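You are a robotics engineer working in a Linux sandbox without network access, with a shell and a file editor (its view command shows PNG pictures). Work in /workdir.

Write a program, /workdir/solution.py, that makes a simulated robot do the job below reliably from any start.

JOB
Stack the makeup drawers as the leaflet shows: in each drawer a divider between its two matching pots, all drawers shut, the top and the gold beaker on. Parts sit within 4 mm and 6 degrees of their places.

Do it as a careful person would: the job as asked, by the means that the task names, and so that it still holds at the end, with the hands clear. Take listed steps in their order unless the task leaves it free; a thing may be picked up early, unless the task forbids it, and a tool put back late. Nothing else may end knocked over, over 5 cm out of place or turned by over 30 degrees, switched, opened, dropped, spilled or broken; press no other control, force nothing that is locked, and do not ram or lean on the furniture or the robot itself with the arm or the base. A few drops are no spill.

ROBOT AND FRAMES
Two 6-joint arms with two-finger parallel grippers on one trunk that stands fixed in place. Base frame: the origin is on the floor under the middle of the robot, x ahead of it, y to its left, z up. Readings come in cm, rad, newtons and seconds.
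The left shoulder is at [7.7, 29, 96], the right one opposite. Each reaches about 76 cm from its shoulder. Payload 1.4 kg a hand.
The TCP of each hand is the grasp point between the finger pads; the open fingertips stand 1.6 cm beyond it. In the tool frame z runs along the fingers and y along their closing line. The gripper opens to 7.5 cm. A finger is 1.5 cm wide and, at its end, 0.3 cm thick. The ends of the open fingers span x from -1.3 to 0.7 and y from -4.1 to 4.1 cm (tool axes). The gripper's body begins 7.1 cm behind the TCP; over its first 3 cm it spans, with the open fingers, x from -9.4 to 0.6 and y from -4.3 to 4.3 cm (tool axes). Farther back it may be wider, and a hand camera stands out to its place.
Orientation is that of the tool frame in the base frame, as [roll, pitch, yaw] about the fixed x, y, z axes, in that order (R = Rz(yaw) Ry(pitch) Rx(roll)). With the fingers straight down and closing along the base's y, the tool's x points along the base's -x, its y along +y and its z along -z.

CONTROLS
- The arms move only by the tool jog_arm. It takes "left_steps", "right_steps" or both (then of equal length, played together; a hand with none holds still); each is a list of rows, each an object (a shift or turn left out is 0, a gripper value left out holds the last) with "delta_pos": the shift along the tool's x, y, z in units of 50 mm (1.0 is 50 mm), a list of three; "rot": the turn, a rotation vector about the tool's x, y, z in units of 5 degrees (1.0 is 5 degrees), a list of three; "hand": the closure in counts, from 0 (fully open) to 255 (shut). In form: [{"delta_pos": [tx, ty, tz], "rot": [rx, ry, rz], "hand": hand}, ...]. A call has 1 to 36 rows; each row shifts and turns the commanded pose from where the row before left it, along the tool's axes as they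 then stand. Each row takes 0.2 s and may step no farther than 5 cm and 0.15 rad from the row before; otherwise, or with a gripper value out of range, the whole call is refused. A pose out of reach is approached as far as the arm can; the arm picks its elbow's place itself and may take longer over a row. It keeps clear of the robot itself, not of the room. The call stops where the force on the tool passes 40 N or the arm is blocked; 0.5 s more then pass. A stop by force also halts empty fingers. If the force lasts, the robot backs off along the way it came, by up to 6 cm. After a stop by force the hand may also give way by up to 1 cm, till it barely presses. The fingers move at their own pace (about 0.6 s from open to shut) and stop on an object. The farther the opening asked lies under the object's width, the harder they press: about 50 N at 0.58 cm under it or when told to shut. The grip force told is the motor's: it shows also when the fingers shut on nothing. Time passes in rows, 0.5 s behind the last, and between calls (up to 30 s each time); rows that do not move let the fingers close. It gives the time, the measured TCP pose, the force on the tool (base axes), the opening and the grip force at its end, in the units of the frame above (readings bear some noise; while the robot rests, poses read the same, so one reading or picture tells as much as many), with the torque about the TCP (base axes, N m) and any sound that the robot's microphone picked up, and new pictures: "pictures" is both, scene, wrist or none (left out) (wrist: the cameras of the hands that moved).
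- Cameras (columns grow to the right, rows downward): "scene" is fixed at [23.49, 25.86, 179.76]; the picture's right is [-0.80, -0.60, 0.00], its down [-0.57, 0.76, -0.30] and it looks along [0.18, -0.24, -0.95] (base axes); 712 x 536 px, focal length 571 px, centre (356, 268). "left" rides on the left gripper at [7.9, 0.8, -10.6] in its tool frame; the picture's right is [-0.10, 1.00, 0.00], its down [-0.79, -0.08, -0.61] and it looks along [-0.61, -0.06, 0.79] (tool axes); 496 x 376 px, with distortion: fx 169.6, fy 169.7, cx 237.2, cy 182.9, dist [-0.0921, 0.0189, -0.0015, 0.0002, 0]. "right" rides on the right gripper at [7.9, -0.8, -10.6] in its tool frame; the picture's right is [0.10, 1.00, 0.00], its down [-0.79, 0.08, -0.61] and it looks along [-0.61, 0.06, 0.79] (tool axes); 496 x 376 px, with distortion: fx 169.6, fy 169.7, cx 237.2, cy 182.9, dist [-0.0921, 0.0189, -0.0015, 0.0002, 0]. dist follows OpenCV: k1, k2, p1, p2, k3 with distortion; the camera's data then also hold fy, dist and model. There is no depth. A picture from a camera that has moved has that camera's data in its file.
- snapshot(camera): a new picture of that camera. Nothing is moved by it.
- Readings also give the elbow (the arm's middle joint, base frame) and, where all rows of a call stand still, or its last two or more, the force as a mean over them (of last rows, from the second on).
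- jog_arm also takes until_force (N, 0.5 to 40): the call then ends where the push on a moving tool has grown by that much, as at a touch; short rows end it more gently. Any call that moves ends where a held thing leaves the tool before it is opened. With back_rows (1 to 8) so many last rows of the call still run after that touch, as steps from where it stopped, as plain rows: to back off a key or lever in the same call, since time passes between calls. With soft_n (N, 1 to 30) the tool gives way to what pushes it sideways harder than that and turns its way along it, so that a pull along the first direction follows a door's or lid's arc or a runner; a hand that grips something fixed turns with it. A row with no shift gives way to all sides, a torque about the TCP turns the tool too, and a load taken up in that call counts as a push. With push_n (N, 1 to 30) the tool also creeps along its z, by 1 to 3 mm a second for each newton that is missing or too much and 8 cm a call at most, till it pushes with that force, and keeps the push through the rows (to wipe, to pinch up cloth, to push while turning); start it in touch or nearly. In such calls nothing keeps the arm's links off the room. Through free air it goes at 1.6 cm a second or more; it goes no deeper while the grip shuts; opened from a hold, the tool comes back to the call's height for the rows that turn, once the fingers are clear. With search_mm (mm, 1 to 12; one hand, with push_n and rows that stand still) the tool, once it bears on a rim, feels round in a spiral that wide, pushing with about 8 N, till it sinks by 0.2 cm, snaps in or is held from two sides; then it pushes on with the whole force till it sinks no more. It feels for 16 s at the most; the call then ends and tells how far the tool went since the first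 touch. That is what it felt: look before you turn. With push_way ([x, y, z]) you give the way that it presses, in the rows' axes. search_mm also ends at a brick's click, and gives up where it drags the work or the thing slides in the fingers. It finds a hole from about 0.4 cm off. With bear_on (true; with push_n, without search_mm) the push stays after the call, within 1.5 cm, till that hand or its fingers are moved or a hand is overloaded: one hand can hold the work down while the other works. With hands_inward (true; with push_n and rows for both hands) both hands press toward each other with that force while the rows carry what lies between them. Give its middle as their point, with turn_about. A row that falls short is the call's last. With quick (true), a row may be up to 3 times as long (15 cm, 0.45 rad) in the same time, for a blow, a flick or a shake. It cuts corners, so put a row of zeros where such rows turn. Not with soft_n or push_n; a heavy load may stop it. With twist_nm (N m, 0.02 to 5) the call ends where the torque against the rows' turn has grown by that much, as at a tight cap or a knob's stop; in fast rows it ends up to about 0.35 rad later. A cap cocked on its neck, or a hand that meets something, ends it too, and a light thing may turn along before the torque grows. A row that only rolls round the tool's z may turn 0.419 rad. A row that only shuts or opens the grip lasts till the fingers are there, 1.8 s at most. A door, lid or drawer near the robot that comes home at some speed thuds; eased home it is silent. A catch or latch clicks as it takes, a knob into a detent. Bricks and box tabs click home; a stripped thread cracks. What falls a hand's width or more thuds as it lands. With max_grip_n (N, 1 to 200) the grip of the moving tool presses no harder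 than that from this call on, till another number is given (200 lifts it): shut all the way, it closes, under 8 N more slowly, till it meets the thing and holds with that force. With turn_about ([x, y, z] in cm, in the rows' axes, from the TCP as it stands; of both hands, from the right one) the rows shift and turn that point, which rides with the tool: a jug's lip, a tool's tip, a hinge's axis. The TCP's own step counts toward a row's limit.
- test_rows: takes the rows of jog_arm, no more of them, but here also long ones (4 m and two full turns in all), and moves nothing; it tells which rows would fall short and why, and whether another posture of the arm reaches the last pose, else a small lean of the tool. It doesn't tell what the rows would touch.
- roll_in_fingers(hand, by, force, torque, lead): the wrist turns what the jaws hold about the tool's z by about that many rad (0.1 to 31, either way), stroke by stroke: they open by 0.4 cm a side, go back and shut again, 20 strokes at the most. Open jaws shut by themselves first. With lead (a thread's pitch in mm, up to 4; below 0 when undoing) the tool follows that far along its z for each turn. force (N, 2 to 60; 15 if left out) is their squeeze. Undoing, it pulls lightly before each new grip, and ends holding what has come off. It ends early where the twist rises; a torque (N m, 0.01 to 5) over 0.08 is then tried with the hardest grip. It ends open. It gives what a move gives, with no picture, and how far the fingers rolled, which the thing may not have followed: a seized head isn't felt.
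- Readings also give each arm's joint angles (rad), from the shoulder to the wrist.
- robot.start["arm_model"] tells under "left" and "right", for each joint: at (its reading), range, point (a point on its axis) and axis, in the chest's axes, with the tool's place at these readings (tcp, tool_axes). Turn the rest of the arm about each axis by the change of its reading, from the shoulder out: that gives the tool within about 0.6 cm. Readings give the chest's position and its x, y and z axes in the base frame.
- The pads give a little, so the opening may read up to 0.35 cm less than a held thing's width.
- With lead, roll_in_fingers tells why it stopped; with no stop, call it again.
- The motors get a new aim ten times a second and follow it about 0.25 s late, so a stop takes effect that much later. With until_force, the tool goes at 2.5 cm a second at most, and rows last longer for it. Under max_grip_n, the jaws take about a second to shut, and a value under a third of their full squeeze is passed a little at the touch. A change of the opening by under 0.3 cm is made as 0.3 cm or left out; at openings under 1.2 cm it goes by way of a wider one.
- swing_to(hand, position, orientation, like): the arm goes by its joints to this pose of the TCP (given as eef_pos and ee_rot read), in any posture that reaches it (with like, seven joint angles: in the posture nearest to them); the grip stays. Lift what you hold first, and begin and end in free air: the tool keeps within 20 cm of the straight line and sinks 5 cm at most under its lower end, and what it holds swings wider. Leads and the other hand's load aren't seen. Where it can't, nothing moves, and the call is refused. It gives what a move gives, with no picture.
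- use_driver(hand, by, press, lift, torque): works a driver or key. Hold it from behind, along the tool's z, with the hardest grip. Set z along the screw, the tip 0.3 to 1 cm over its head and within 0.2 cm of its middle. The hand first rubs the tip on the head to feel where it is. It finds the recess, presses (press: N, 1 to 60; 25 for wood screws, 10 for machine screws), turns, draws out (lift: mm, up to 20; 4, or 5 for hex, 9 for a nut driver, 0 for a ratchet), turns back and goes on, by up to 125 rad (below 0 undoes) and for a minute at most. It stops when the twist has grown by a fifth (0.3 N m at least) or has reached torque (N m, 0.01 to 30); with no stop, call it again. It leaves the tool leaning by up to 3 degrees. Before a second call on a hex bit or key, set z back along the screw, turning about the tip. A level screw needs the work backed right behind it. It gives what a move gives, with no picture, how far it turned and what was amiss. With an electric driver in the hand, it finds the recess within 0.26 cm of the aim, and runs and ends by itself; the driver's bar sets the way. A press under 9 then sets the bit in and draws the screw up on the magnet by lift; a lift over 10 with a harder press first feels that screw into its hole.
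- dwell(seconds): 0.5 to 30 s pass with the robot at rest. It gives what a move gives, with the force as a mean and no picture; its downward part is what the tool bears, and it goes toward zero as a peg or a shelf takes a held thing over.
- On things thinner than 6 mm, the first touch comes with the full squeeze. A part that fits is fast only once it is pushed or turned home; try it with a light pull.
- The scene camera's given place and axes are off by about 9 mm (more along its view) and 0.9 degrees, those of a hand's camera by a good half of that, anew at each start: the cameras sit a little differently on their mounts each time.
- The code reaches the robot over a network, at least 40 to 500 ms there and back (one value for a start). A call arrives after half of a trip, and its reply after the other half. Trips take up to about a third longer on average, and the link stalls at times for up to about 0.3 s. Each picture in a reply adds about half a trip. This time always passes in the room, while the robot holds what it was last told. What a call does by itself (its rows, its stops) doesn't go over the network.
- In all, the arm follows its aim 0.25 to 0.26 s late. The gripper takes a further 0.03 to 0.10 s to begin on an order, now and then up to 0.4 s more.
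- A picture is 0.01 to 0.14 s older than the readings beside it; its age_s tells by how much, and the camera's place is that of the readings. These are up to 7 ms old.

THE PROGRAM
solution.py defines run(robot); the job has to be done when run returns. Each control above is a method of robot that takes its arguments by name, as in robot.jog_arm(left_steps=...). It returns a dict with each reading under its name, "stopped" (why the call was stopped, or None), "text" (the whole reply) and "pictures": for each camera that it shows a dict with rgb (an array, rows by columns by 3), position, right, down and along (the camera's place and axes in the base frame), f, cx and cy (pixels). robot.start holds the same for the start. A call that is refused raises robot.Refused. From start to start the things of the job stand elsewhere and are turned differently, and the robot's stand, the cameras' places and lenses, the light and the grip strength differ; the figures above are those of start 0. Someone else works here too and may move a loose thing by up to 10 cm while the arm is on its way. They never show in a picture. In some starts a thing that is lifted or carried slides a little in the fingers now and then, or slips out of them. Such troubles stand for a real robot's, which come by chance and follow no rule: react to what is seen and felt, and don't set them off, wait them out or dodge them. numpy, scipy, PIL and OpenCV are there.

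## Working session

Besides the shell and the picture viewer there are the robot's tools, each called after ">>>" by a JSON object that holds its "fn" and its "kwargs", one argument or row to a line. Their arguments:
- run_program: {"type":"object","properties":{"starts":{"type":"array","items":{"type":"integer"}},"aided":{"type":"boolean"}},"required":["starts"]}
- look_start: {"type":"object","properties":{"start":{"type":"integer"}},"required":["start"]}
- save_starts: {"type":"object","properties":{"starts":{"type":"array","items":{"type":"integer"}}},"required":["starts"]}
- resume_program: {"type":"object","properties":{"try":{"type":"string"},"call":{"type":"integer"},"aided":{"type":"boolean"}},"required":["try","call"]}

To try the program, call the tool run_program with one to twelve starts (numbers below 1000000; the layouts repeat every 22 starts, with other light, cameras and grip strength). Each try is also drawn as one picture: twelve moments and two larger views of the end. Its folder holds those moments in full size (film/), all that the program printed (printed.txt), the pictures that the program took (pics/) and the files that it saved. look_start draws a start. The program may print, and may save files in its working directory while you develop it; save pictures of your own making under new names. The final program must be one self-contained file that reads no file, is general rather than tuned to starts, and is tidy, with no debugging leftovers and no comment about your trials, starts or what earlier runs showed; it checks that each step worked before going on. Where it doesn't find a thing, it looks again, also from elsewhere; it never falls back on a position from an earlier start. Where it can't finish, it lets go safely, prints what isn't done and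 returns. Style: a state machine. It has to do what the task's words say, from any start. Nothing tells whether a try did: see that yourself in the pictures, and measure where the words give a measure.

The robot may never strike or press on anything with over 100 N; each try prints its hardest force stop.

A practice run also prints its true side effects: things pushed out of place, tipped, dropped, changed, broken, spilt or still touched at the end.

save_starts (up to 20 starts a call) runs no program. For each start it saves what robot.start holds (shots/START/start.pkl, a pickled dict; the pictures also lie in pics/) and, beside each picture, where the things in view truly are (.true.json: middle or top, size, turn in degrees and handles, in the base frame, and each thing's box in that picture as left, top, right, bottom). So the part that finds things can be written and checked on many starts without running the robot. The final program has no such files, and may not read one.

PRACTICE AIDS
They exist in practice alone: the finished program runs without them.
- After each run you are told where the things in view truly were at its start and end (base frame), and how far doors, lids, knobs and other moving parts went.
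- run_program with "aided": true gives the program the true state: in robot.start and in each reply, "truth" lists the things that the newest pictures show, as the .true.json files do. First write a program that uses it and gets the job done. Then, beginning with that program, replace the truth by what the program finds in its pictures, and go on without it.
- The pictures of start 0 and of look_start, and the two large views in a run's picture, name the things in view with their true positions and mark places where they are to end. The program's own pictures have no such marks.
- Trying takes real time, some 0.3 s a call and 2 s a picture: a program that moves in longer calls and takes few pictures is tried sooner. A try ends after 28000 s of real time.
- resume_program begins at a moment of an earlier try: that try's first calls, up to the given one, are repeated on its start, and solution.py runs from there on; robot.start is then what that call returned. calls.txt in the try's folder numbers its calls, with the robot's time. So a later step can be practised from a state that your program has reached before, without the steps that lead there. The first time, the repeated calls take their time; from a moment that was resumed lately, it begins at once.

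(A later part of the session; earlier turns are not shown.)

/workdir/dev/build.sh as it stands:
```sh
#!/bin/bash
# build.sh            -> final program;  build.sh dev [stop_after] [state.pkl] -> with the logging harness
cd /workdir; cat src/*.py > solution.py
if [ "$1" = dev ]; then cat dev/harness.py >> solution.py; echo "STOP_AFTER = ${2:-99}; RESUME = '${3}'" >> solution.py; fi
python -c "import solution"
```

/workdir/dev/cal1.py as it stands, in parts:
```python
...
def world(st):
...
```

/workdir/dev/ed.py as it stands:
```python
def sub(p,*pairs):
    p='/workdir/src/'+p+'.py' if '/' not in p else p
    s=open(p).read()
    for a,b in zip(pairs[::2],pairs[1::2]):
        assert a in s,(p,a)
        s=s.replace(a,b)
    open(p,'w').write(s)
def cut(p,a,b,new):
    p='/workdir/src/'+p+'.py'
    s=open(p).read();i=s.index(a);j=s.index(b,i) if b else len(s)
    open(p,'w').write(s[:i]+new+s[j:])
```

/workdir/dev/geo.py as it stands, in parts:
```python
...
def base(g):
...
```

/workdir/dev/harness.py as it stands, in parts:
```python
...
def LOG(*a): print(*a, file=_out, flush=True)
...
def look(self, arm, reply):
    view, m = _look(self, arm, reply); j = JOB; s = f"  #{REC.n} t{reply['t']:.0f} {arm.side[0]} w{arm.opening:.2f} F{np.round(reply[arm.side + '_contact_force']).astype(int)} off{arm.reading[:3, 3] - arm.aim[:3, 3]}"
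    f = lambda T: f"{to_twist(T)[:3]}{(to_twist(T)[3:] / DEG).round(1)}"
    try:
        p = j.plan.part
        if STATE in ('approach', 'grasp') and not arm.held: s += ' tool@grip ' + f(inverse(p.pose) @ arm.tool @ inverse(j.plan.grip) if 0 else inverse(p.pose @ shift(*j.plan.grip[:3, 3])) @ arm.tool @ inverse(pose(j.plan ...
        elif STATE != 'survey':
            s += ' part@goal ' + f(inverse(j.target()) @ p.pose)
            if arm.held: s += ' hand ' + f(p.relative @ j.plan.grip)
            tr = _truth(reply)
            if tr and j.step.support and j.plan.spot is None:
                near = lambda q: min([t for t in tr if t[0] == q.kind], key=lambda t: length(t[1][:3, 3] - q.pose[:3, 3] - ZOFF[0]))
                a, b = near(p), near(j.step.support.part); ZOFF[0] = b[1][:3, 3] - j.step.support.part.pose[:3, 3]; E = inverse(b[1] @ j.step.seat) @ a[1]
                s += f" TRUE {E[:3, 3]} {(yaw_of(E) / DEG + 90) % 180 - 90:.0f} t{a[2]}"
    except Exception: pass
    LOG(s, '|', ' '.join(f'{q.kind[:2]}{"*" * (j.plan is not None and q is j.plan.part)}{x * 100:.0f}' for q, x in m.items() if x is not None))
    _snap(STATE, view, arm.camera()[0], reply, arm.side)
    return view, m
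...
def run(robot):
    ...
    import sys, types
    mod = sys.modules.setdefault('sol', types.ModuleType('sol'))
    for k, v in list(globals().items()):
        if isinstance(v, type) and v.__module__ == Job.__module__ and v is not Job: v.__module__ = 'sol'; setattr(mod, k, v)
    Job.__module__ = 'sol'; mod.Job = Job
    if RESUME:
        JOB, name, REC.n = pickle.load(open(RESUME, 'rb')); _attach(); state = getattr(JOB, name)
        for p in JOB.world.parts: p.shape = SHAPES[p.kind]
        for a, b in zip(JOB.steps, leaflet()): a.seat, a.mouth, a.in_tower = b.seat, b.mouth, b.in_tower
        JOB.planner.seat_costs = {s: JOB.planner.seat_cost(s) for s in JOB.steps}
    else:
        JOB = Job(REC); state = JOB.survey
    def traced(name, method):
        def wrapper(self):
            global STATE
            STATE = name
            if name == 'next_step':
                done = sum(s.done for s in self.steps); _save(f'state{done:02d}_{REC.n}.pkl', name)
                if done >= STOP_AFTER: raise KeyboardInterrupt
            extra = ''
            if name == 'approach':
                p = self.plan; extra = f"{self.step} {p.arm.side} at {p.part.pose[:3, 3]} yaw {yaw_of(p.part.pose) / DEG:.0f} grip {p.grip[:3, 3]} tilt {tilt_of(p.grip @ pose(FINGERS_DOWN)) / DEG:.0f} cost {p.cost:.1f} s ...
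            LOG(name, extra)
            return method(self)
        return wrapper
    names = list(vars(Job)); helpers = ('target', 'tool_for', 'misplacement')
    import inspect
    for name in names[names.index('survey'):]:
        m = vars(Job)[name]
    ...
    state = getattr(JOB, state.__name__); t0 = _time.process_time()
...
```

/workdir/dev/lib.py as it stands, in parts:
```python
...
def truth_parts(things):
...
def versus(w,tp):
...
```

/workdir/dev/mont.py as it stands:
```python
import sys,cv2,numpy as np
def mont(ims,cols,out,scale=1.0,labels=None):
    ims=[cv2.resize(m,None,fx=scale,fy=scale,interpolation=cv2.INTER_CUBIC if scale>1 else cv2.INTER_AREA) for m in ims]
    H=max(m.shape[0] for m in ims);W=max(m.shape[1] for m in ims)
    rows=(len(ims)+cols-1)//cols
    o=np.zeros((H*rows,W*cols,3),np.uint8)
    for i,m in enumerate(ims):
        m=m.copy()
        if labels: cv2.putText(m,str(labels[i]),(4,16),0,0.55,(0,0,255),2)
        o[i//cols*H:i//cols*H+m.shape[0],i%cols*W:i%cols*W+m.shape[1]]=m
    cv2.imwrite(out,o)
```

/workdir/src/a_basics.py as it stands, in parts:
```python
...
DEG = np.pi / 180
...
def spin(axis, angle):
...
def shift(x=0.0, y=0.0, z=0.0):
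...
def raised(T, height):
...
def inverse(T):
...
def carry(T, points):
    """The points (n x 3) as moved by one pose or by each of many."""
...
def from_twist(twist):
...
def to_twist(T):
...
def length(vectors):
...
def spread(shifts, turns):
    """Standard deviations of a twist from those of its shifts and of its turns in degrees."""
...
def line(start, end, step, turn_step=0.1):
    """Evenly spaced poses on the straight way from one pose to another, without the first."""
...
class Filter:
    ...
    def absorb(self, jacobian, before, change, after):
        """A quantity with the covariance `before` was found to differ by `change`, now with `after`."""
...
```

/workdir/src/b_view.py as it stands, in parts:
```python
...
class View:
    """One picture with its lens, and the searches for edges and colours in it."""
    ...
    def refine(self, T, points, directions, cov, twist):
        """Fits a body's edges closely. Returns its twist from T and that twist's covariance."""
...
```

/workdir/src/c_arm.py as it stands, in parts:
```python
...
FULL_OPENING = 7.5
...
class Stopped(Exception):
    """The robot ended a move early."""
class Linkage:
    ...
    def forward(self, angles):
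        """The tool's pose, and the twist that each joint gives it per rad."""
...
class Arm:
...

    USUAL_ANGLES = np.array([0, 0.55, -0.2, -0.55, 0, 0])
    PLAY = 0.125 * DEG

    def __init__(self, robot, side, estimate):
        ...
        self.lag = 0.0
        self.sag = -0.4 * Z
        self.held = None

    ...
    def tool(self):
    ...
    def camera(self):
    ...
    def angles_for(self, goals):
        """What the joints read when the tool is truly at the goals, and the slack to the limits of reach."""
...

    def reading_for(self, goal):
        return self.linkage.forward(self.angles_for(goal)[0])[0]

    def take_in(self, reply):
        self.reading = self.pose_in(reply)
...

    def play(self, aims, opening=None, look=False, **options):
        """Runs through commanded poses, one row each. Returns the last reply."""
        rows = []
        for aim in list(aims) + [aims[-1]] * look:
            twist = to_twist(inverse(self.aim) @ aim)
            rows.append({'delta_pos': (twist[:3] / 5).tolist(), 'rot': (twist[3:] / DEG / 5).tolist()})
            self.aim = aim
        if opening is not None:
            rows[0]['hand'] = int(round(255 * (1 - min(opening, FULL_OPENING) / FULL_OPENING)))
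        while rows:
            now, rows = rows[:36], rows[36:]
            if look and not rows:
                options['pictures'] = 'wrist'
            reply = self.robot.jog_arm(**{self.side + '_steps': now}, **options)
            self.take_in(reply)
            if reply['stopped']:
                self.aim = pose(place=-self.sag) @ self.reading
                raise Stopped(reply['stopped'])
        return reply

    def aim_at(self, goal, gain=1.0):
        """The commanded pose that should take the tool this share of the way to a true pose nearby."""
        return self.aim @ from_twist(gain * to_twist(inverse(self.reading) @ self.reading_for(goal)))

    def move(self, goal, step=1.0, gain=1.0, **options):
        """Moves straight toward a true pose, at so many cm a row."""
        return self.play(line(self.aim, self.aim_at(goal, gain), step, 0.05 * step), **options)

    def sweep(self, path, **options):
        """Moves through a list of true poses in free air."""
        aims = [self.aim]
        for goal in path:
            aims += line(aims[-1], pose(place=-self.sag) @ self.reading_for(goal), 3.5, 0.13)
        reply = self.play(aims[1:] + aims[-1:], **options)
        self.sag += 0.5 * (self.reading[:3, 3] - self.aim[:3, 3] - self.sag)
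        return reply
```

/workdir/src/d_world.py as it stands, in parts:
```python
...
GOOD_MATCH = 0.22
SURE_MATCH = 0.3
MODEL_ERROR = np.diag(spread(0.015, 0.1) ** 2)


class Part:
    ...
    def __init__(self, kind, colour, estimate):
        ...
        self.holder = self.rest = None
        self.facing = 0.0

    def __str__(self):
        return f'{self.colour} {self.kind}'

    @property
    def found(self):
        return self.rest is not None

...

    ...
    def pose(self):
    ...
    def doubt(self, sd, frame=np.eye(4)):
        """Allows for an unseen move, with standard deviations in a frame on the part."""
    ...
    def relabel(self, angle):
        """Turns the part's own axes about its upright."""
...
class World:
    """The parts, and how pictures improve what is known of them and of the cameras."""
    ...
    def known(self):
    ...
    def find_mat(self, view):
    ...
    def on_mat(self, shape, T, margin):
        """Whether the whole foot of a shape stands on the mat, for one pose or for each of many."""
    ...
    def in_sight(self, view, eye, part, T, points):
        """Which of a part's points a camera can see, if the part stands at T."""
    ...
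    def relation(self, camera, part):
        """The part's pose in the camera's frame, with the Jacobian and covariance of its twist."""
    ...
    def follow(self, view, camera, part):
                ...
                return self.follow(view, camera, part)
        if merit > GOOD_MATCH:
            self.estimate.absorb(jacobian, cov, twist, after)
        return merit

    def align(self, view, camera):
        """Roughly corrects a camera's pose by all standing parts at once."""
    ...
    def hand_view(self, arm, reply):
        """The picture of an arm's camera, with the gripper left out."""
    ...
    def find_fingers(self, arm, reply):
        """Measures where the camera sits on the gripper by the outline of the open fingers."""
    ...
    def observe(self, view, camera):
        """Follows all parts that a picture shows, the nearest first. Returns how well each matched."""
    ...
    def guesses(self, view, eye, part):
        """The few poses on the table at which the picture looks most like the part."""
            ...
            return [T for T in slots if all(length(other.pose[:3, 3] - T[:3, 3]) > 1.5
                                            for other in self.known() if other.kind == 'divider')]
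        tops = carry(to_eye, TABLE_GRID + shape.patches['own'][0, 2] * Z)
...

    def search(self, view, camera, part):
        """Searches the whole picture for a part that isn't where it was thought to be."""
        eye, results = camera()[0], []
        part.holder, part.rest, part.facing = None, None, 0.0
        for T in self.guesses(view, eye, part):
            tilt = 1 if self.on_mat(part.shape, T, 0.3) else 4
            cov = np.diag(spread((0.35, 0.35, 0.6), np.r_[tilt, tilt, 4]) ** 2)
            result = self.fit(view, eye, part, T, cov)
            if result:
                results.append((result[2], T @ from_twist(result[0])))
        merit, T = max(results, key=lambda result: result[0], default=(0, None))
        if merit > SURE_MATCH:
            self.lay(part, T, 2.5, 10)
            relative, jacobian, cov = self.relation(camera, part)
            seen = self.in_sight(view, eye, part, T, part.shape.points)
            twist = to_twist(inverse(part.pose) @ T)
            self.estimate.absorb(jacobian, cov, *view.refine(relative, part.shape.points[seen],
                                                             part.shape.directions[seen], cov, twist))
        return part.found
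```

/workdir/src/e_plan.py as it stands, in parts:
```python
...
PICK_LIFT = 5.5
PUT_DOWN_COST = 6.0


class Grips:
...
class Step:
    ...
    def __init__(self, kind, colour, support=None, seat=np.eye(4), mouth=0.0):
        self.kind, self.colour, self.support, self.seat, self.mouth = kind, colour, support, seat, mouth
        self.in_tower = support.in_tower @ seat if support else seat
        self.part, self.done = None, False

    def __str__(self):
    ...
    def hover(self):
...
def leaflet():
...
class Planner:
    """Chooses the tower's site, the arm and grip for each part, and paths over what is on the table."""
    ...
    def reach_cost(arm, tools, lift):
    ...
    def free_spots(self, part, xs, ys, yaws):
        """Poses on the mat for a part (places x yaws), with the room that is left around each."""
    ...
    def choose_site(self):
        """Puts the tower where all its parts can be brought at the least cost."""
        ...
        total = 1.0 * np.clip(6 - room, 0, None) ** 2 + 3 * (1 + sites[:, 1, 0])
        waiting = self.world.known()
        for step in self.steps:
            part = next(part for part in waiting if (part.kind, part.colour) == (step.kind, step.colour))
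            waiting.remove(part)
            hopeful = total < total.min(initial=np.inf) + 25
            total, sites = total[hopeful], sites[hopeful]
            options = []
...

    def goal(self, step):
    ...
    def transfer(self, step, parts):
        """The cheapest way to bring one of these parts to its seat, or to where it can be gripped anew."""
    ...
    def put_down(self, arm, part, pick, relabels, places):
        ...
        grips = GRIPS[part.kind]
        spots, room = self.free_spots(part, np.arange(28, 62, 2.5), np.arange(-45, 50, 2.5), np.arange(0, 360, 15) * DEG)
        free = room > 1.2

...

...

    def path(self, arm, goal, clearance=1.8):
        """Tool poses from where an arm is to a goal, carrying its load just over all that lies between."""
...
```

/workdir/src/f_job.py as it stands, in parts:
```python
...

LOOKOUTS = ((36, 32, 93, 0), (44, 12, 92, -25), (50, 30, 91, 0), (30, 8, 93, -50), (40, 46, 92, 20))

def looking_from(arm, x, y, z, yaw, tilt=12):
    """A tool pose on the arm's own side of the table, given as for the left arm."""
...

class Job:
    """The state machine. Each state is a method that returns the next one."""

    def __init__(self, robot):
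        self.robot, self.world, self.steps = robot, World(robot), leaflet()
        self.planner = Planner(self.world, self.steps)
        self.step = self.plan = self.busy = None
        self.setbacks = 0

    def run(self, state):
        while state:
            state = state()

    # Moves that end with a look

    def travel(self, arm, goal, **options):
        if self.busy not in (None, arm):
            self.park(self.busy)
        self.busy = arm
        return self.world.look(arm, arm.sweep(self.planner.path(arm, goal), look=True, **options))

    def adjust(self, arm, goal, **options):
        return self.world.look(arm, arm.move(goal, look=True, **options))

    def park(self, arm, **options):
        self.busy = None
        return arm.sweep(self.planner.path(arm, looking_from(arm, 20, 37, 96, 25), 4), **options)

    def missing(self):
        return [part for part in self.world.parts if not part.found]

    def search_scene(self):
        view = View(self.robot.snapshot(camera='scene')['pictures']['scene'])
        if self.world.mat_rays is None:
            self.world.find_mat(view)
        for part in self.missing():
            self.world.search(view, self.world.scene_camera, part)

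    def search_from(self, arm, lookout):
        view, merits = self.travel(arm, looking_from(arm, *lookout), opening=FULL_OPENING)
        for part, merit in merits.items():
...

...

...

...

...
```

```bash
cd /workdir; cat > dev/t5.py <<'EOF'
exec(open('/workdir/dev/lib.py').read())
for st in map(int,sys.argv[1:]):
    L=pickle.load(open(f'/workdir/runs/008_start{st}/log.pkl','rb'));r=dict(L)['scene'];tp=truth_parts(r['truth'])
    class R: start=L[0][1]
    w=World(R);A={a.side:a for a in w.arms};v=View(r['pictures']['scene']);w.find_mat(v);t0=time.time()
    for p in w.parts: w.search(v,w.scene_camera,p)
    s=f"{st} miss {[p.kind[:3] for p in w.parts if not p.found]}"
    for h,r in L[1:3]: a=A[h];a.take_in(r);w.find_fingers(a,r)
    for h,r in L[4:]:
        a=A[h];a.take_in(r);v=w.hand_view(a,r);m=w.observe(v,a.camera)
        for p,x in m.items():
            if x is not None and x<GOOD_MATCH: p.rest=None;s+=f' -{p.kind[:3]}'
        for p in w.parts:
            if not p.found and w.search(v,a.camera,p): s+=f' +{p.kind[:3]}'
        if h=='right': s+=' | '+' '.join(f'{p.kind[:2]}{x*100:.0f}' for p,x in m.items() if x is not None and p.kind in('rack','divider'))
    e=versus(w,tp);print(s,'END',[p.kind[:3] for p in w.parts if not p.found],' '.join(f'{p.kind[:2]}{length(x[:2])*10:.0f}/{x[2]*10:.0f}/{x[3]:.0f}' for p,x in e.items() if length(x[:3])>.25 or abs(x[3])>2))
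EOF
(python dev/t5.py 110 111 112 113 114 115 > tmp/a.txt & python dev/t5.py 116 117 118 119 120 > tmp/b.txt; wait); cat tmp/a.txt tmp/b.txt
```

```text
110 miss ['rac', 'div', 'div', 'div'] +rac +div +div +div |  | ra61 di64 di66 di54 | ra52 di61 | ra56 di52 di55 di52 END [] 
111 miss ['rac', 'pot', 'pot', 'pot', 'pot', 'pot', 'pot', 'div', 'div', 'div'] -fra +fra +rac +pot +pot +pot +pot +pot +pot |  |  |  |  END ['div', 'div', 'div'] 
112 miss [] | di49 di54 | ra61 di57 di62 di62 | ra57 di57 | ra52 di48 di51 END [] ba0/0/180 fr4/-3/-0
113 miss ['dra', 'rac', 'div', 'div', 'div'] +dra |  |  +rac +div +div +div |  |  END [] to2/-4/-0 fr5/-3/0
114 miss [] | ra59 di49 di51 di54 | ra57 di55 di59 di55 | ra43 di68 | ra54 di52 di52 di53 END [] 
115 miss [] | ra54 di41 di55 di60 | ra64 di63 di54 di60 | ra55 di60 di52 -bea +bea | ra50 di55 di47 di50 END [] 
116 miss ['rac', 'div', 'div', 'div'] +rac +div +div +div |  | ra57 di57 di57 di36 | ra39 di60 | ra48 di22 di48 di43 END [] di2/0/-3
117 miss [] | ra49 di49 di56 di55 | ra44 di56 di60 di51 |  | ra62 di58 di59 di58 END [] fr4/-5/1
118 miss [] | di49 di47 | ra67 di66 di56 di55 | ra61 di58 di56 | ra52 di55 di48 di46 END [] fr5/0/-0
119 miss ['bas', 'fra', 'dra', 'bea', 'rac', 'pot', 'pot', 'pot', 'pot', 'pot', 'div', 'div', 'div'] +bas +fra +dra -dra -pot +pot +pot +pot +dra +bea +rac +pot +pot +pot +div +div +div |  | ra59 di55 di56 di57 | ra47 di50 di43 | ra46 di39 di46 di42 END [] to4/-0/-0 fr3/-0/-1 fr4/0/-2 dr26/-0/-91 dr4/-0/-0 dr6/-1/-1
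120 miss [] | ra48 di66 di47 di52 | ra49 di55 di57 di57 |  | ra50 di39 di46 di44 END [] 
```

```bash
cd /workdir
python - <<'EOF'
exec(open('/workdir/dev/ed.py').read())
cut('c_arm',"    def play(self, aims",None,'''    def play(self, aims, opening=None, look=False, **options):
        """Runs through commanded poses, a row or more for each. Returns the last reply."""
        rows = []
        for far in list(aims) + [aims[-1]] * look:
            for aim in line(self.aim, far, 4.5, 0.14):
                twist = to_twist(inverse(self.aim) @ aim)
                rows.append({'delta_pos': (twist[:3] / 5).tolist(), 'rot': (twist[3:] / DEG / 5).tolist()})
                self.aim = aim
        if opening is not None:
            rows[0]['hand'] = int(round(255 * (1 - min(opening, FULL_OPENING) / FULL_OPENING)))
        while rows:
            now, rows = rows[:36], rows[36:]
            if look and not rows:
                options['pictures'] = 'wrist'
            reply = self.robot.jog_arm(**{self.side + '_steps': now}, **options)
            self.take_in(reply)
            if reply['stopped']:
                self.aim = self.reading
                raise Stopped(reply['stopped'])
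        return reply

    def follow(self, goals, learn=0.35, **options):
        """Moves the tool through true poses, leading each joint by its sag, friction and play.

        In free air the given share of the miss at the end is learnt; in touch it should be 0.
        """
        angles = self.angles_for(np.array(goals))[0]
        ways = np.tanh(np.diff(angles, axis=0, prepend=[self.angles]) * len(goals) / (0.1 * DEG))
        angles[:, 0] += np.abs(ways[:, 0]) * self.lag + ways[:, 0] * self.PLAY
        reply = self.play([self.linkage.forward(row)[0] for row in angles - self.sag + ways * self.friction], **options)
        miss = np.clip(self.angles - angles[-1], -2.5 * DEG, 2.5 * DEG)
        self.sag = self.sag + learn * miss
        self.friction = np.clip(self.friction - min(learn, 1 - learn) / 3 * miss * ways[-1],
                                0.6 * self.USUAL_FRICTION, 2 * self.USUAL_FRICTION)
        return reply

    def move(self, goal, step=1.0, **options):
        """Moves straight to a true pose, at so many cm a row."""
        return self.follow(line(self.tool, goal, step, 0.05 * step), **options)

    def grip(self, opening, **options):
        return self.play([self.aim], opening=opening, **options)
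''')
sub('c_arm',"    PLAY = 0.125 * DEG\n","    USUAL_FRICTION = np.array([0.14, 0.4, 0.16, 0.17, 0.24, 0.16]) * DEG\n    PLAY = 0.125 * DEG\n",
"        self.sag = -0.4 * Z\n","        self.sag, self.friction = 0.25 * DEG * np.eye(6)[1], self.USUAL_FRICTION\n",
'''    def reading_for(self, goal):
        return self.linkage.forward(self.angles_for(goal)[0])[0]

''','')
sub('d_world',"        self.facing = 0.0\n\n    def __str__","        self.facing = self.merit = 0.0\n\n    def __str__",
"SURE_MATCH = 0.3\n","SURE_MATCH = 0.3\nCLEAR_MATCH = 0.42\n",
'''        if merit > GOOD_MATCH:
            self.estimate.absorb(jacobian, cov, twist, after)
        return merit
''','''        if merit > GOOD_MATCH:
            self.estimate.absorb(jacobian, cov, twist, after)
        part.merit = max(merit, part.merit - 0.1) if merit > GOOD_MATCH else merit
        return merit
''')
cut('d_world',"    def search(self, view",None,'''    def search(self, view, camera, part):
        """Searches the whole picture for a part. Notes it where it matches better than where it was thought to be."""
        eye, results = camera()[0], []
        for T in self.guesses(view, eye, part):
            tilt = 1 if self.on_mat(part.shape, T, 0.3) else 4
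            cov = np.diag(spread((0.35, 0.35, 0.6), np.r_[tilt, tilt, 4]) ** 2)
            result = self.fit(view, eye, part, T, cov)
            if result:
                results.append((result[2], T @ from_twist(result[0])))
        merit, T = max(results, key=lambda result: result[0], default=(0, None))
        if merit < max(SURE_MATCH, part.merit + 0.05):
            return False
        self.lay(part, T, 2.5, 10)
        # What was seen only from afar still has to be seen from near.
        part.facing, part.merit = 0.0, min(merit, 0.36 if length(T[:3, 3] - eye[:3, 3]) > 36 else 1)
        relative, jacobian, cov = self.relation(camera, part)
        seen = self.in_sight(view, eye, part, T, part.shape.points)
        self.estimate.absorb(jacobian, cov, *view.refine(relative, part.shape.points[seen], part.shape.directions[seen],
                                                         cov, to_twist(inverse(part.pose) @ T)))
        return True
''')
sub('d_world',"for other in self.known() if other.kind == 'divider')]","for other in self.known() if other.kind == 'divider' and other is not part)]")
sub('e_plan',"        self.in_tower = support.in_tower @ seat if support else seat\n","        self.in_tower = support.in_tower @ seat if support else seat\n        self.lead_in = shift(y=-0.4 * (kind == 'drawer'))\n",
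"        waiting = self.world.known()\n        for step in self.steps:\n            part = next(part for part in waiting if (part.kind, part.colour) == (step.kind, step.colour))\n",
"        waiting = self.world.known()\n        for step in self.steps:\n            part = next((part for part in waiting if step.takes(part)), None)\n            if part is None:\n                continue\n",
"    @property\n    def hover(self):","    def takes(self, part):\n        return (part.kind, part.colour) == (self.kind, self.colour)\n\n    @property\n    def hover(self):",
"    def path(self, arm, goal",'''    def spot_for_load(self, arm):
        """The nearest free spot on the mat where an arm can set down what it holds."""
        spots, room = self.free_spots(arm.held, *SPOT_GRID)
        cost = (self.reach_cost(arm, spots @ inverse(arm.held.relative), PICK_LIFT) + np.where(room > 1.2, 0, np.inf)
                + 0.3 * np.clip(5 - room, 0, None) ** 2 + 0.05 * length(spots[..., :2, 3] - arm.held.pose[:2, 3]))
        return spots[np.unravel_index(cost.argmin(), cost.shape)] if np.isfinite(cost).any() else None

    def path(self, arm, goal''',
"self.free_spots(part, np.arange(28, 62, 2.5), np.arange(-45, 50, 2.5), np.arange(0, 360, 15) * DEG)","self.free_spots(part, *SPOT_GRID)",
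"PUT_DOWN_COST = 6.0\n","PUT_DOWN_COST = 6.0\nSPOT_GRID = np.arange(28, 62, 2.5), np.arange(-45, 50, 2.5), np.arange(0, 360, 15) * DEG\n")
cut('f_job',"class Job:",None,'''class Job:
    """The state machine. Each state is a method that returns the next one."""

    def __init__(self, robot):
        self.robot, self.world, self.steps = robot, World(robot), leaflet()
        self.planner = Planner(self.world, self.steps)
        self.step = self.plan = self.busy = self.empty_sag = None
        self.setbacks = self.misses = 0
        self.giving_up = False

    def run(self, state):
        while state:
            try:
                state = state()
            except (Stopped, self.robot.Refused):
                state = self.recover

    # Moves that end with a look

    def travel(self, arm, goal, **options):
        if self.busy not in (None, arm):
            self.park(self.busy)
        self.busy = arm
        return self.world.look(arm, arm.follow(self.planner.path(arm, goal), learn=0.7, look=True, **options))

    def adjust(self, arm, goal, **options):
        return self.world.look(arm, arm.move(goal, look=True, **options))

    def park(self, arm, **options):
        reply = arm.follow(self.planner.path(arm, looking_from(arm, 20, 37, 96, 25), 4), learn=0.7, **options)
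        self.busy = None
        return reply

    # Searching

    def doubtful(self):
        """The loose parts that no near picture has shown clearly."""
        return [part for part in self.world.parts if part.merit < CLEAR_MATCH and not part.holder
                and part not in [step.part for step in self.steps if step.done]]

    def search_scene(self):
        if self.busy:
            self.park(self.busy)
        view = View(self.robot.snapshot(camera='scene')['pictures']['scene'])
        if self.world.mat_rays is None:
            self.world.find_mat(view)
        for part in self.doubtful():
            self.world.search(view, self.world.scene_camera, part)

    def search_from(self, arm, goal, opening=FULL_OPENING):
        view, merits = self.travel(arm, goal, opening=opening)
        for part in self.doubtful():
            if self.world.search(view, arm.camera, part):
                merits[part] = part.merit
        return merits

    def search_table(self, wanted):
        """Looks from more and more places until the wanted parts have been seen clearly."""
        self.search_scene()
        for lookouts in (LOOKOUTS[:2], LOOKOUTS[2:]):
            for arm, lookout in itertools.product(self.world.arms, lookouts):
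                if set(wanted) & set(self.doubtful()):
                    self.search_from(arm, looking_from(arm, *lookout))

    # Where the part is to go

    @property
    def onto_mat(self):
        return self.plan.spot is not None or not self.step.support

    def target(self):
        return self.planner.goal(self.step) if self.plan.spot is None else self.plan.spot

    def tool_for(self, offset):
        """The tool pose that holds the part at an offset from its target."""
        return self.target() @ offset @ inverse(self.plan.part.relative)

    def misplacement(self, offset=np.eye(4)):
        """How far the corners of the part's foot are beside their places, and how high above them."""
        foot = self.plan.part.shape.foot * (0.5 if self.plan.part.shape.turns > 2 else 1)
        offsets = carry(inverse(self.target() @ offset) @ self.plan.part.pose, foot) - foot
        return length(offsets[:, :2]).max(), offsets[:, 2]

    def sink(self, height, offset, circle, pace):
        """Lowers the part to a height over its target, circling a little so that it finds its way in."""
        start = self.misplacement()[1].mean()
        count = int(max(start - height, 0) / pace) + 3
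        angles = np.arange(count) * np.pi / 3 + self.misses
        radii = circle * np.clip(np.minimum(np.arange(count) + 1, np.arange(count)[::-1]) / 2, 0, 1)
        places = np.c_[radii * np.cos(angles), radii * np.sin(angles), np.linspace(start, height, count + 1)[1:]]
        turns = spin(Z, 0.06 * radii * np.sin(0.6 * angles))
        arm = self.plan.arm
        self.world.look(arm, arm.follow(self.tool_for(offset @ pose(turns, places)), learn=0, look=True))
        return self.misplacement()[1].max()

    # States

    def survey(self):
        for arm in self.world.arms:
            self.world.find_fingers(arm, self.robot.start)
            self.world.find_fingers(arm, self.park(arm, opening=FULL_OPENING, look=True))
        self.search_table(self.world.parts)
        return self.next_step if self.world.base.found and self.planner.choose_site() else self.give_up

    def next_step(self):
        self.step = next((step for step in self.steps if not step.done), None)
        self.setbacks = 0
        return self.choose_grip if self.step else self.finish

    def candidates(self, kind=None):
        taken = [step.part for step in self.steps if step.done]
        return [self.step.part] if self.step.part else [part for part in self.world.parts
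                                                        if self.step.takes(part) and part not in taken]

    def choose_grip(self):
        parts = [part for part in self.candidates() if part.found]
        self.plan = self.planner.transfer(self.step, parts) if parts else None
        if self.setbacks > MOST_SETBACKS:
            return self.give_up
        if not self.plan:
            return self.find_again
        self.plan.part.relabel(self.plan.relabel)
        return self.approach

    def find_again(self):
        self.setbacks += 2
        for part in self.candidates():
            part.holder, part.rest, part.merit = None, None, 0.0
        self.search_table(self.candidates())
        return self.choose_grip

    def approach(self):
        arm, part, grip = self.plan.arm, self.plan.part, self.plan.grip
        expected, opening = part.pose, self.planner.opening(part, self.plan.width)
        part.doubt(spread((0.3, 0.3, 0), np.array([0, 0, 2])))
        merits = self.search_from(arm, raised(expected @ grip, PICK_LIFT), opening)
        for attempt in range(4):
            if (merits.get(part) or 0) < GOOD_MATCH:
                return self.find_again
            if length(to_twist(inverse(expected) @ part.pose) / spread(1.5, 10)) > 1:
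                self.setbacks += 0.5
                return self.choose_grip
            above = raised(part.pose @ grip, 3.4)
            if attempt and length(to_twist(inverse(above) @ arm.tool) / spread((0.3, 0.25, 0.6), 2.5)) < 1:
                break
            _, merits = self.adjust(arm, above)
        return self.grasp

    def grasp(self):
        arm, part, grip = self.plan.arm, self.plan.part, self.plan.grip
        for attempt in range(3):
            _, merits = self.adjust(arm, part.pose @ grip, step=0.6, learn=0.15)
            error = to_twist(inverse(arm.tool) @ part.pose @ grip)
            if length(error / spread((0.3, 0.2, 0.3), 2.5)) < 1:
                break
        else:
            return self.recover
        arm.grip(0, max_grip_n=self.plan.squeeze)
        if not self.plan.width - 0.45 < arm.opening < self.plan.width + 0.3 or arm.opening < 0.1:
            arm.grip(self.planner.opening(part, self.plan.width))
            return self.recover
        part.put(arm.tool @ from_twist(error * (1, 0, 1, 0, 1, 0)) @ inverse(grip), np.zeros(6), arm)
        part.doubt(spread((0.1, 0.07, 0.1), 1), grip)
        arm.held, self.step.part, self.empty_sag, self.misses = part, part, arm.sag, 0
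        self.adjust(arm, raised(arm.tool, 3.5), step=0.6, learn=0.85)
        return self.bring

    def bring(self):
        self.travel(self.plan.arm, self.tool_for(shift(z=2) if self.onto_mat else raised(self.step.lead_in, self.step.hover)))
        return self.stand_on_mat if self.onto_mat else self.line_up

    def stand_on_mat(self):
        self.adjust(self.plan.arm, self.tool_for(shift(z=0.9)), step=0.5)
        self.sink(-0.6, np.eye(4), 0, 0.15)
        return self.release

    def line_up(self):
        above = raised(self.step.lead_in, self.step.mouth + 0.55)
        for attempt in range(5):
            self.adjust(self.plan.arm, self.tool_for(above), step=0.5)
            beside, heights = self.misplacement(above)
            if beside < 0.12 + 0.02 * attempt and np.abs(heights).max() < 0.35:
                break
        return self.enter

    def enter(self):
        step = self.step
        height = self.sink(max(step.mouth - 1.2, -0.4), step.lead_in, 0.1 + 0.03 * min(self.misses, 4), 0.09)
        return self.seat if height < step.mouth - 0.45 else self.back_out

    def seat(self):
        for press in (0.3, 0.8, 1.5):
            if self.misplacement()[1].max() < 0.2:
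                break
            self.sink(-press, self.step.lead_in, 0.08 * press, 0.25)
        else:
            return self.back_out
        if self.step.kind == 'drawer':
            self.adjust(self.plan.arm, self.tool_for(shift(0, 0.15, -0.05)), step=0.15, learn=0)
        return self.release

    def back_out(self):
        self.misses += 1
        if self.misses > MOST_MISSES:
            return self.give_up
        arm = self.plan.arm
        self.adjust(arm, raised(arm.tool, self.step.mouth + 1.0 - self.misplacement()[1].min()), step=0.4, learn=0)
        return self.line_up

    def release(self):
        arm, part = self.plan.arm, self.plan.part
        resting = part.pose
        arm.grip(self.plan.width + 1.1)
        arm.held, arm.sag = None, self.empty_sag
        part.put(resting, spread(0.12, 1.2), None if self.onto_mat else self.world.base)
        self.adjust(arm, raised(arm.tool, 4), step=0.5, learn=0.7)
        return self.check

    def check(self):
        if self.giving_up:
            return self.finish
        if self.plan.spot is not None:
            self.setbacks += 1
            return self.choose_grip
        self.step.done = True
        return self.next_step

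    def recover(self):
        return self.finish

    def give_up(self):
        self.giving_up = True
        return self.finish

    def finish(self):
        if self.busy and not self.busy.held:
            self.park(self.busy)
        undone = [str(step) for step in self.steps if not step.done]
        if undone:
            print('Not done:', undone[0])


def run(robot):
    job = Job(robot)
    job.run(job.survey)
''')
sub('f_job',"LOOKOUTS =","MOST_SETBACKS = 8\nMOST_MISSES = 6\nLOOKOUTS =")
sub('/workdir/dev/harness.py',"helpers = ('target', 'tool_for', 'misplacement')","helpers = ('target', 'tool_for', 'misplacement', 'candidates')",
"a.seat, a.mouth, a.in_tower = b.seat, b.mouth, b.in_tower","a.seat, a.mouth, a.in_tower, a.lead_in = b.seat, b.mouth, b.in_tower, b.lead_in",
""" F{np.round(reply[arm.side + '_contact_force']).astype(int)} off{arm.reading[:3, 3] - arm.aim[:3, 3]}\"""",""" Fz{reply[arm.side + '_contact_force'][2]:.0f} off{arm.reading[2, 3] - arm.aim[2, 3]:.1f}\"""",
"""f = lambda T: f"{to_twist(T)[:3]}{(to_twist(T)[3:] / DEG).round(1)}\"""","""f = lambda T: '%.1f %.1f %.1f/%.1f %.1f %.1f' % (*to_twist(T)[:3] * 10, *to_twist(T)[3:] / DEG)""",
"""s += f" TRUE {E[:3, 3]} {""","""s += ' TRUE %.1f %.1f %.1f' % tuple(E[:3, 3] * 10) + f" {""",
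"elif STATE != 'survey':","elif STATE not in ('survey', 'find_again'):",
"if arm.held: s += ' hand ' + f(p.relative @ j.plan.grip)","if arm.held and STATE in ('grasp', 'bring', 'back_out', 'recover'): s += ' hand ' + f(p.relative @ j.plan.grip)",
"for q, x in m.items() if x is not None))","for q, x in m.items() if x is not None and (STATE == 'survey' or x < .35 or j.plan and q is j.plan.part or j.step and j.step.support and q is j.step.support.part)))",
"s = f\"  #{REC.n} t{reply['t']:.0f} {arm.side[0]} w","s = f\" #{REC.n} {STATE[:7]} {arm.side[0]} w",
"            LOG(name, extra)","            if extra or name in ('recover', 'give_up', 'find_again', 'finish'): LOG(name.upper(), extra)",
"' tool@grip '","' T@g '","' part@goal '","' P@g '")
EOF
dev/build.sh dev
```

```text
(no output)
```

>>> {"fn": "run_program", "kwargs": {
  "starts": [129,110],
  "aided": true
}}

```text
start 129: the program ran to its end; ended at 558 s after 162 calls; force stops 0; side effects: tower divider is still touched; picture: runs/011_start129/film.png
truly, at the start (base frame, cm): drawer tower base middle [52.1, 1.2, 78.1], turned -6.0 degrees; makeup drawer middle [52.0, 33.9, 76.6], turned -91.0 degrees; drawer divider middle [55.7, -18.6, 76.7], turned -91.0 degrees; face balm pot middle [39.7, -17.4, 76.1], turned -91.0 degrees; face balm pot middle [48.2, -24.1, 76.1], turned -149.0 degrees; stacking frame middle [65.1, 16.3, 77.5], turned -91.0 degrees; makeup drawer middle [52.6, 16.4, 76.6], turned -91.0 degrees; drawer divider middle [55.6, -22.6, 76.7], turned -91.0 degrees; eye shadow pot middle [39.5, -31.4, 76.1], turned -91.0 degrees; eye shadow pot middle [46.7, -17.5, 76.1], turned -91.0 degrees; stacking frame middle [38.7, 18.1, 77.5], turned 9.0 degrees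; makeup drawer middle [40.2, 34.1, 76.6], turned -91.0 degrees; drawer divider middle [55.6, -26.6, 76.7], turned -91.0 degrees; lip balm pot middle [39.6, -24.4, 76.1], turned -91.0 degrees; lip balm pot middle [47.4, -30.9, 76.1], turned 167.0 degrees; tower top middle [65.3, 33.8, 76.7], turned -91.0 degrees
truly, at the end (base frame, cm): drawer tower base middle [41.8, -2.8, 78.1], turned -90.0 degrees; makeup drawer middle [40.7, -2.9, 78.3], turned -90.0 degrees; drawer divider middle [55.7, -18.6, 76.7], turned -91.0 degrees; stacking frame middle [65.1, 16.3, 77.5], turned -91.0 degrees; makeup drawer middle [40.8, -2.8, 82.9], turned -90.0 degrees; drawer divider middle [41.8, -2.8, 85.7], turned -91.0 degrees; eye shadow pot middle [39.6, -31.4, 76.1], turned -91.0 degrees; eye shadow pot middle [46.7, -17.5, 76.1], turned -91.0 degrees; stacking frame middle [41.9, -2.9, 83.3], turned -90.0 degrees; makeup drawer middle [40.2, 34.1, 76.6], turned -91.0 degrees; lip balm pot middle [39.6, -24.4, 76.1], turned -91.0 degrees; lip balm pot middle [47.5, -30.9, 76.1], turned 167.0 degrees; tower top middle [65.3, 33.8, 76.7], turned -91.0 degrees; brush beaker middle [49.8, -42.7, 78.3], turned -97.0 degrees; green felt board middle [52.4, -2.6, 74.4], turned -91.0 degrees; divider holder middle [55.7, -22.6, 75.4], turned -91.0 degrees
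Not done: white divider at 6 cm

start 110: the program ran to its end; ended at 864 s after 243 calls; force stops 0; side effects: none; picture: runs/011_start110/film.png
truly, at the start (base frame, cm): drawer tower base middle [54.3, 0.4, 78.1], turned 161.0 degrees; makeup drawer middle [50.3, 34.3, 76.6], turned -91.0 degrees; drawer divider middle [53.8, -18.3, 76.7], turned -91.0 degrees; face balm pot middle [37.8, -17.0, 76.1], turned -91.0 degrees; face balm pot middle [45.8, -22.5, 76.1], turned -1.0 degrees; stacking frame middle [63.4, 16.6, 77.5], turned -91.0 degrees; makeup drawer middle [50.9, 16.8, 76.6], turned -91.0 degrees; drawer divider middle [53.7, -22.3, 76.7], turned -91.0 degrees; eye shadow pot middle [37.6, -31.0, 76.1], turned -91.0 degrees; eye shadow pot middle [44.8, -17.1, 76.1], turned -91.0 degrees; stacking frame middle [30.4, 17.6, 77.2], turned -66.0 degrees; makeup drawer middle [38.5, 34.5, 76.6], turned -91.0 degrees; drawer divider middle [53.7, -26.3, 76.7], turned -91.0 degrees; lip balm pot middle [37.7, -24.0, 76.1], turned -91.0 degrees; lip balm pot middle [44.6, -31.1, 76.1], turned -91.0 degrees; tower top middle [63.6, 34.1, 76.7], turned -91.0 degrees
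truly, at the end (base frame, cm): drawer tower base middle [40.3, -2.7, 78.1], turned -90.0 degrees; makeup drawer middle [39.1, -2.7, 78.3], turned -90.0 degrees; drawer divider middle [40.0, -2.9, 87.6], turned -90.0 degrees; face balm pot middle [39.9, 0.1, 78.2], turned 78.0 degrees; stacking frame middle [40.4, -2.8, 87.9], turned -90.0 degrees; makeup drawer middle [39.3, -2.8, 82.9], turned -90.0 degrees; drawer divider middle [40.1, -2.8, 83.0], turned -90.0 degrees; stacking frame middle [40.3, -2.8, 83.3], turned -90.0 degrees; makeup drawer middle [39.2, -2.9, 87.5], turned -90.0 degrees; drawer divider middle [39.9, -2.7, 78.4], turned -90.0 degrees; lip balm pot middle [40.2, 0.0, 87.4], turned -16.0 degrees; lip balm pot middle [40.1, -5.8, 87.4], turned -1.0 degrees; tower top middle [40.4, -2.9, 91.7], turned -90.0 degrees; brush beaker middle [40.4, 0.4, 93.9], turned -31.0 degrees; divider holder middle [53.7, -22.3, 75.4], turned -91.0 degrees
```

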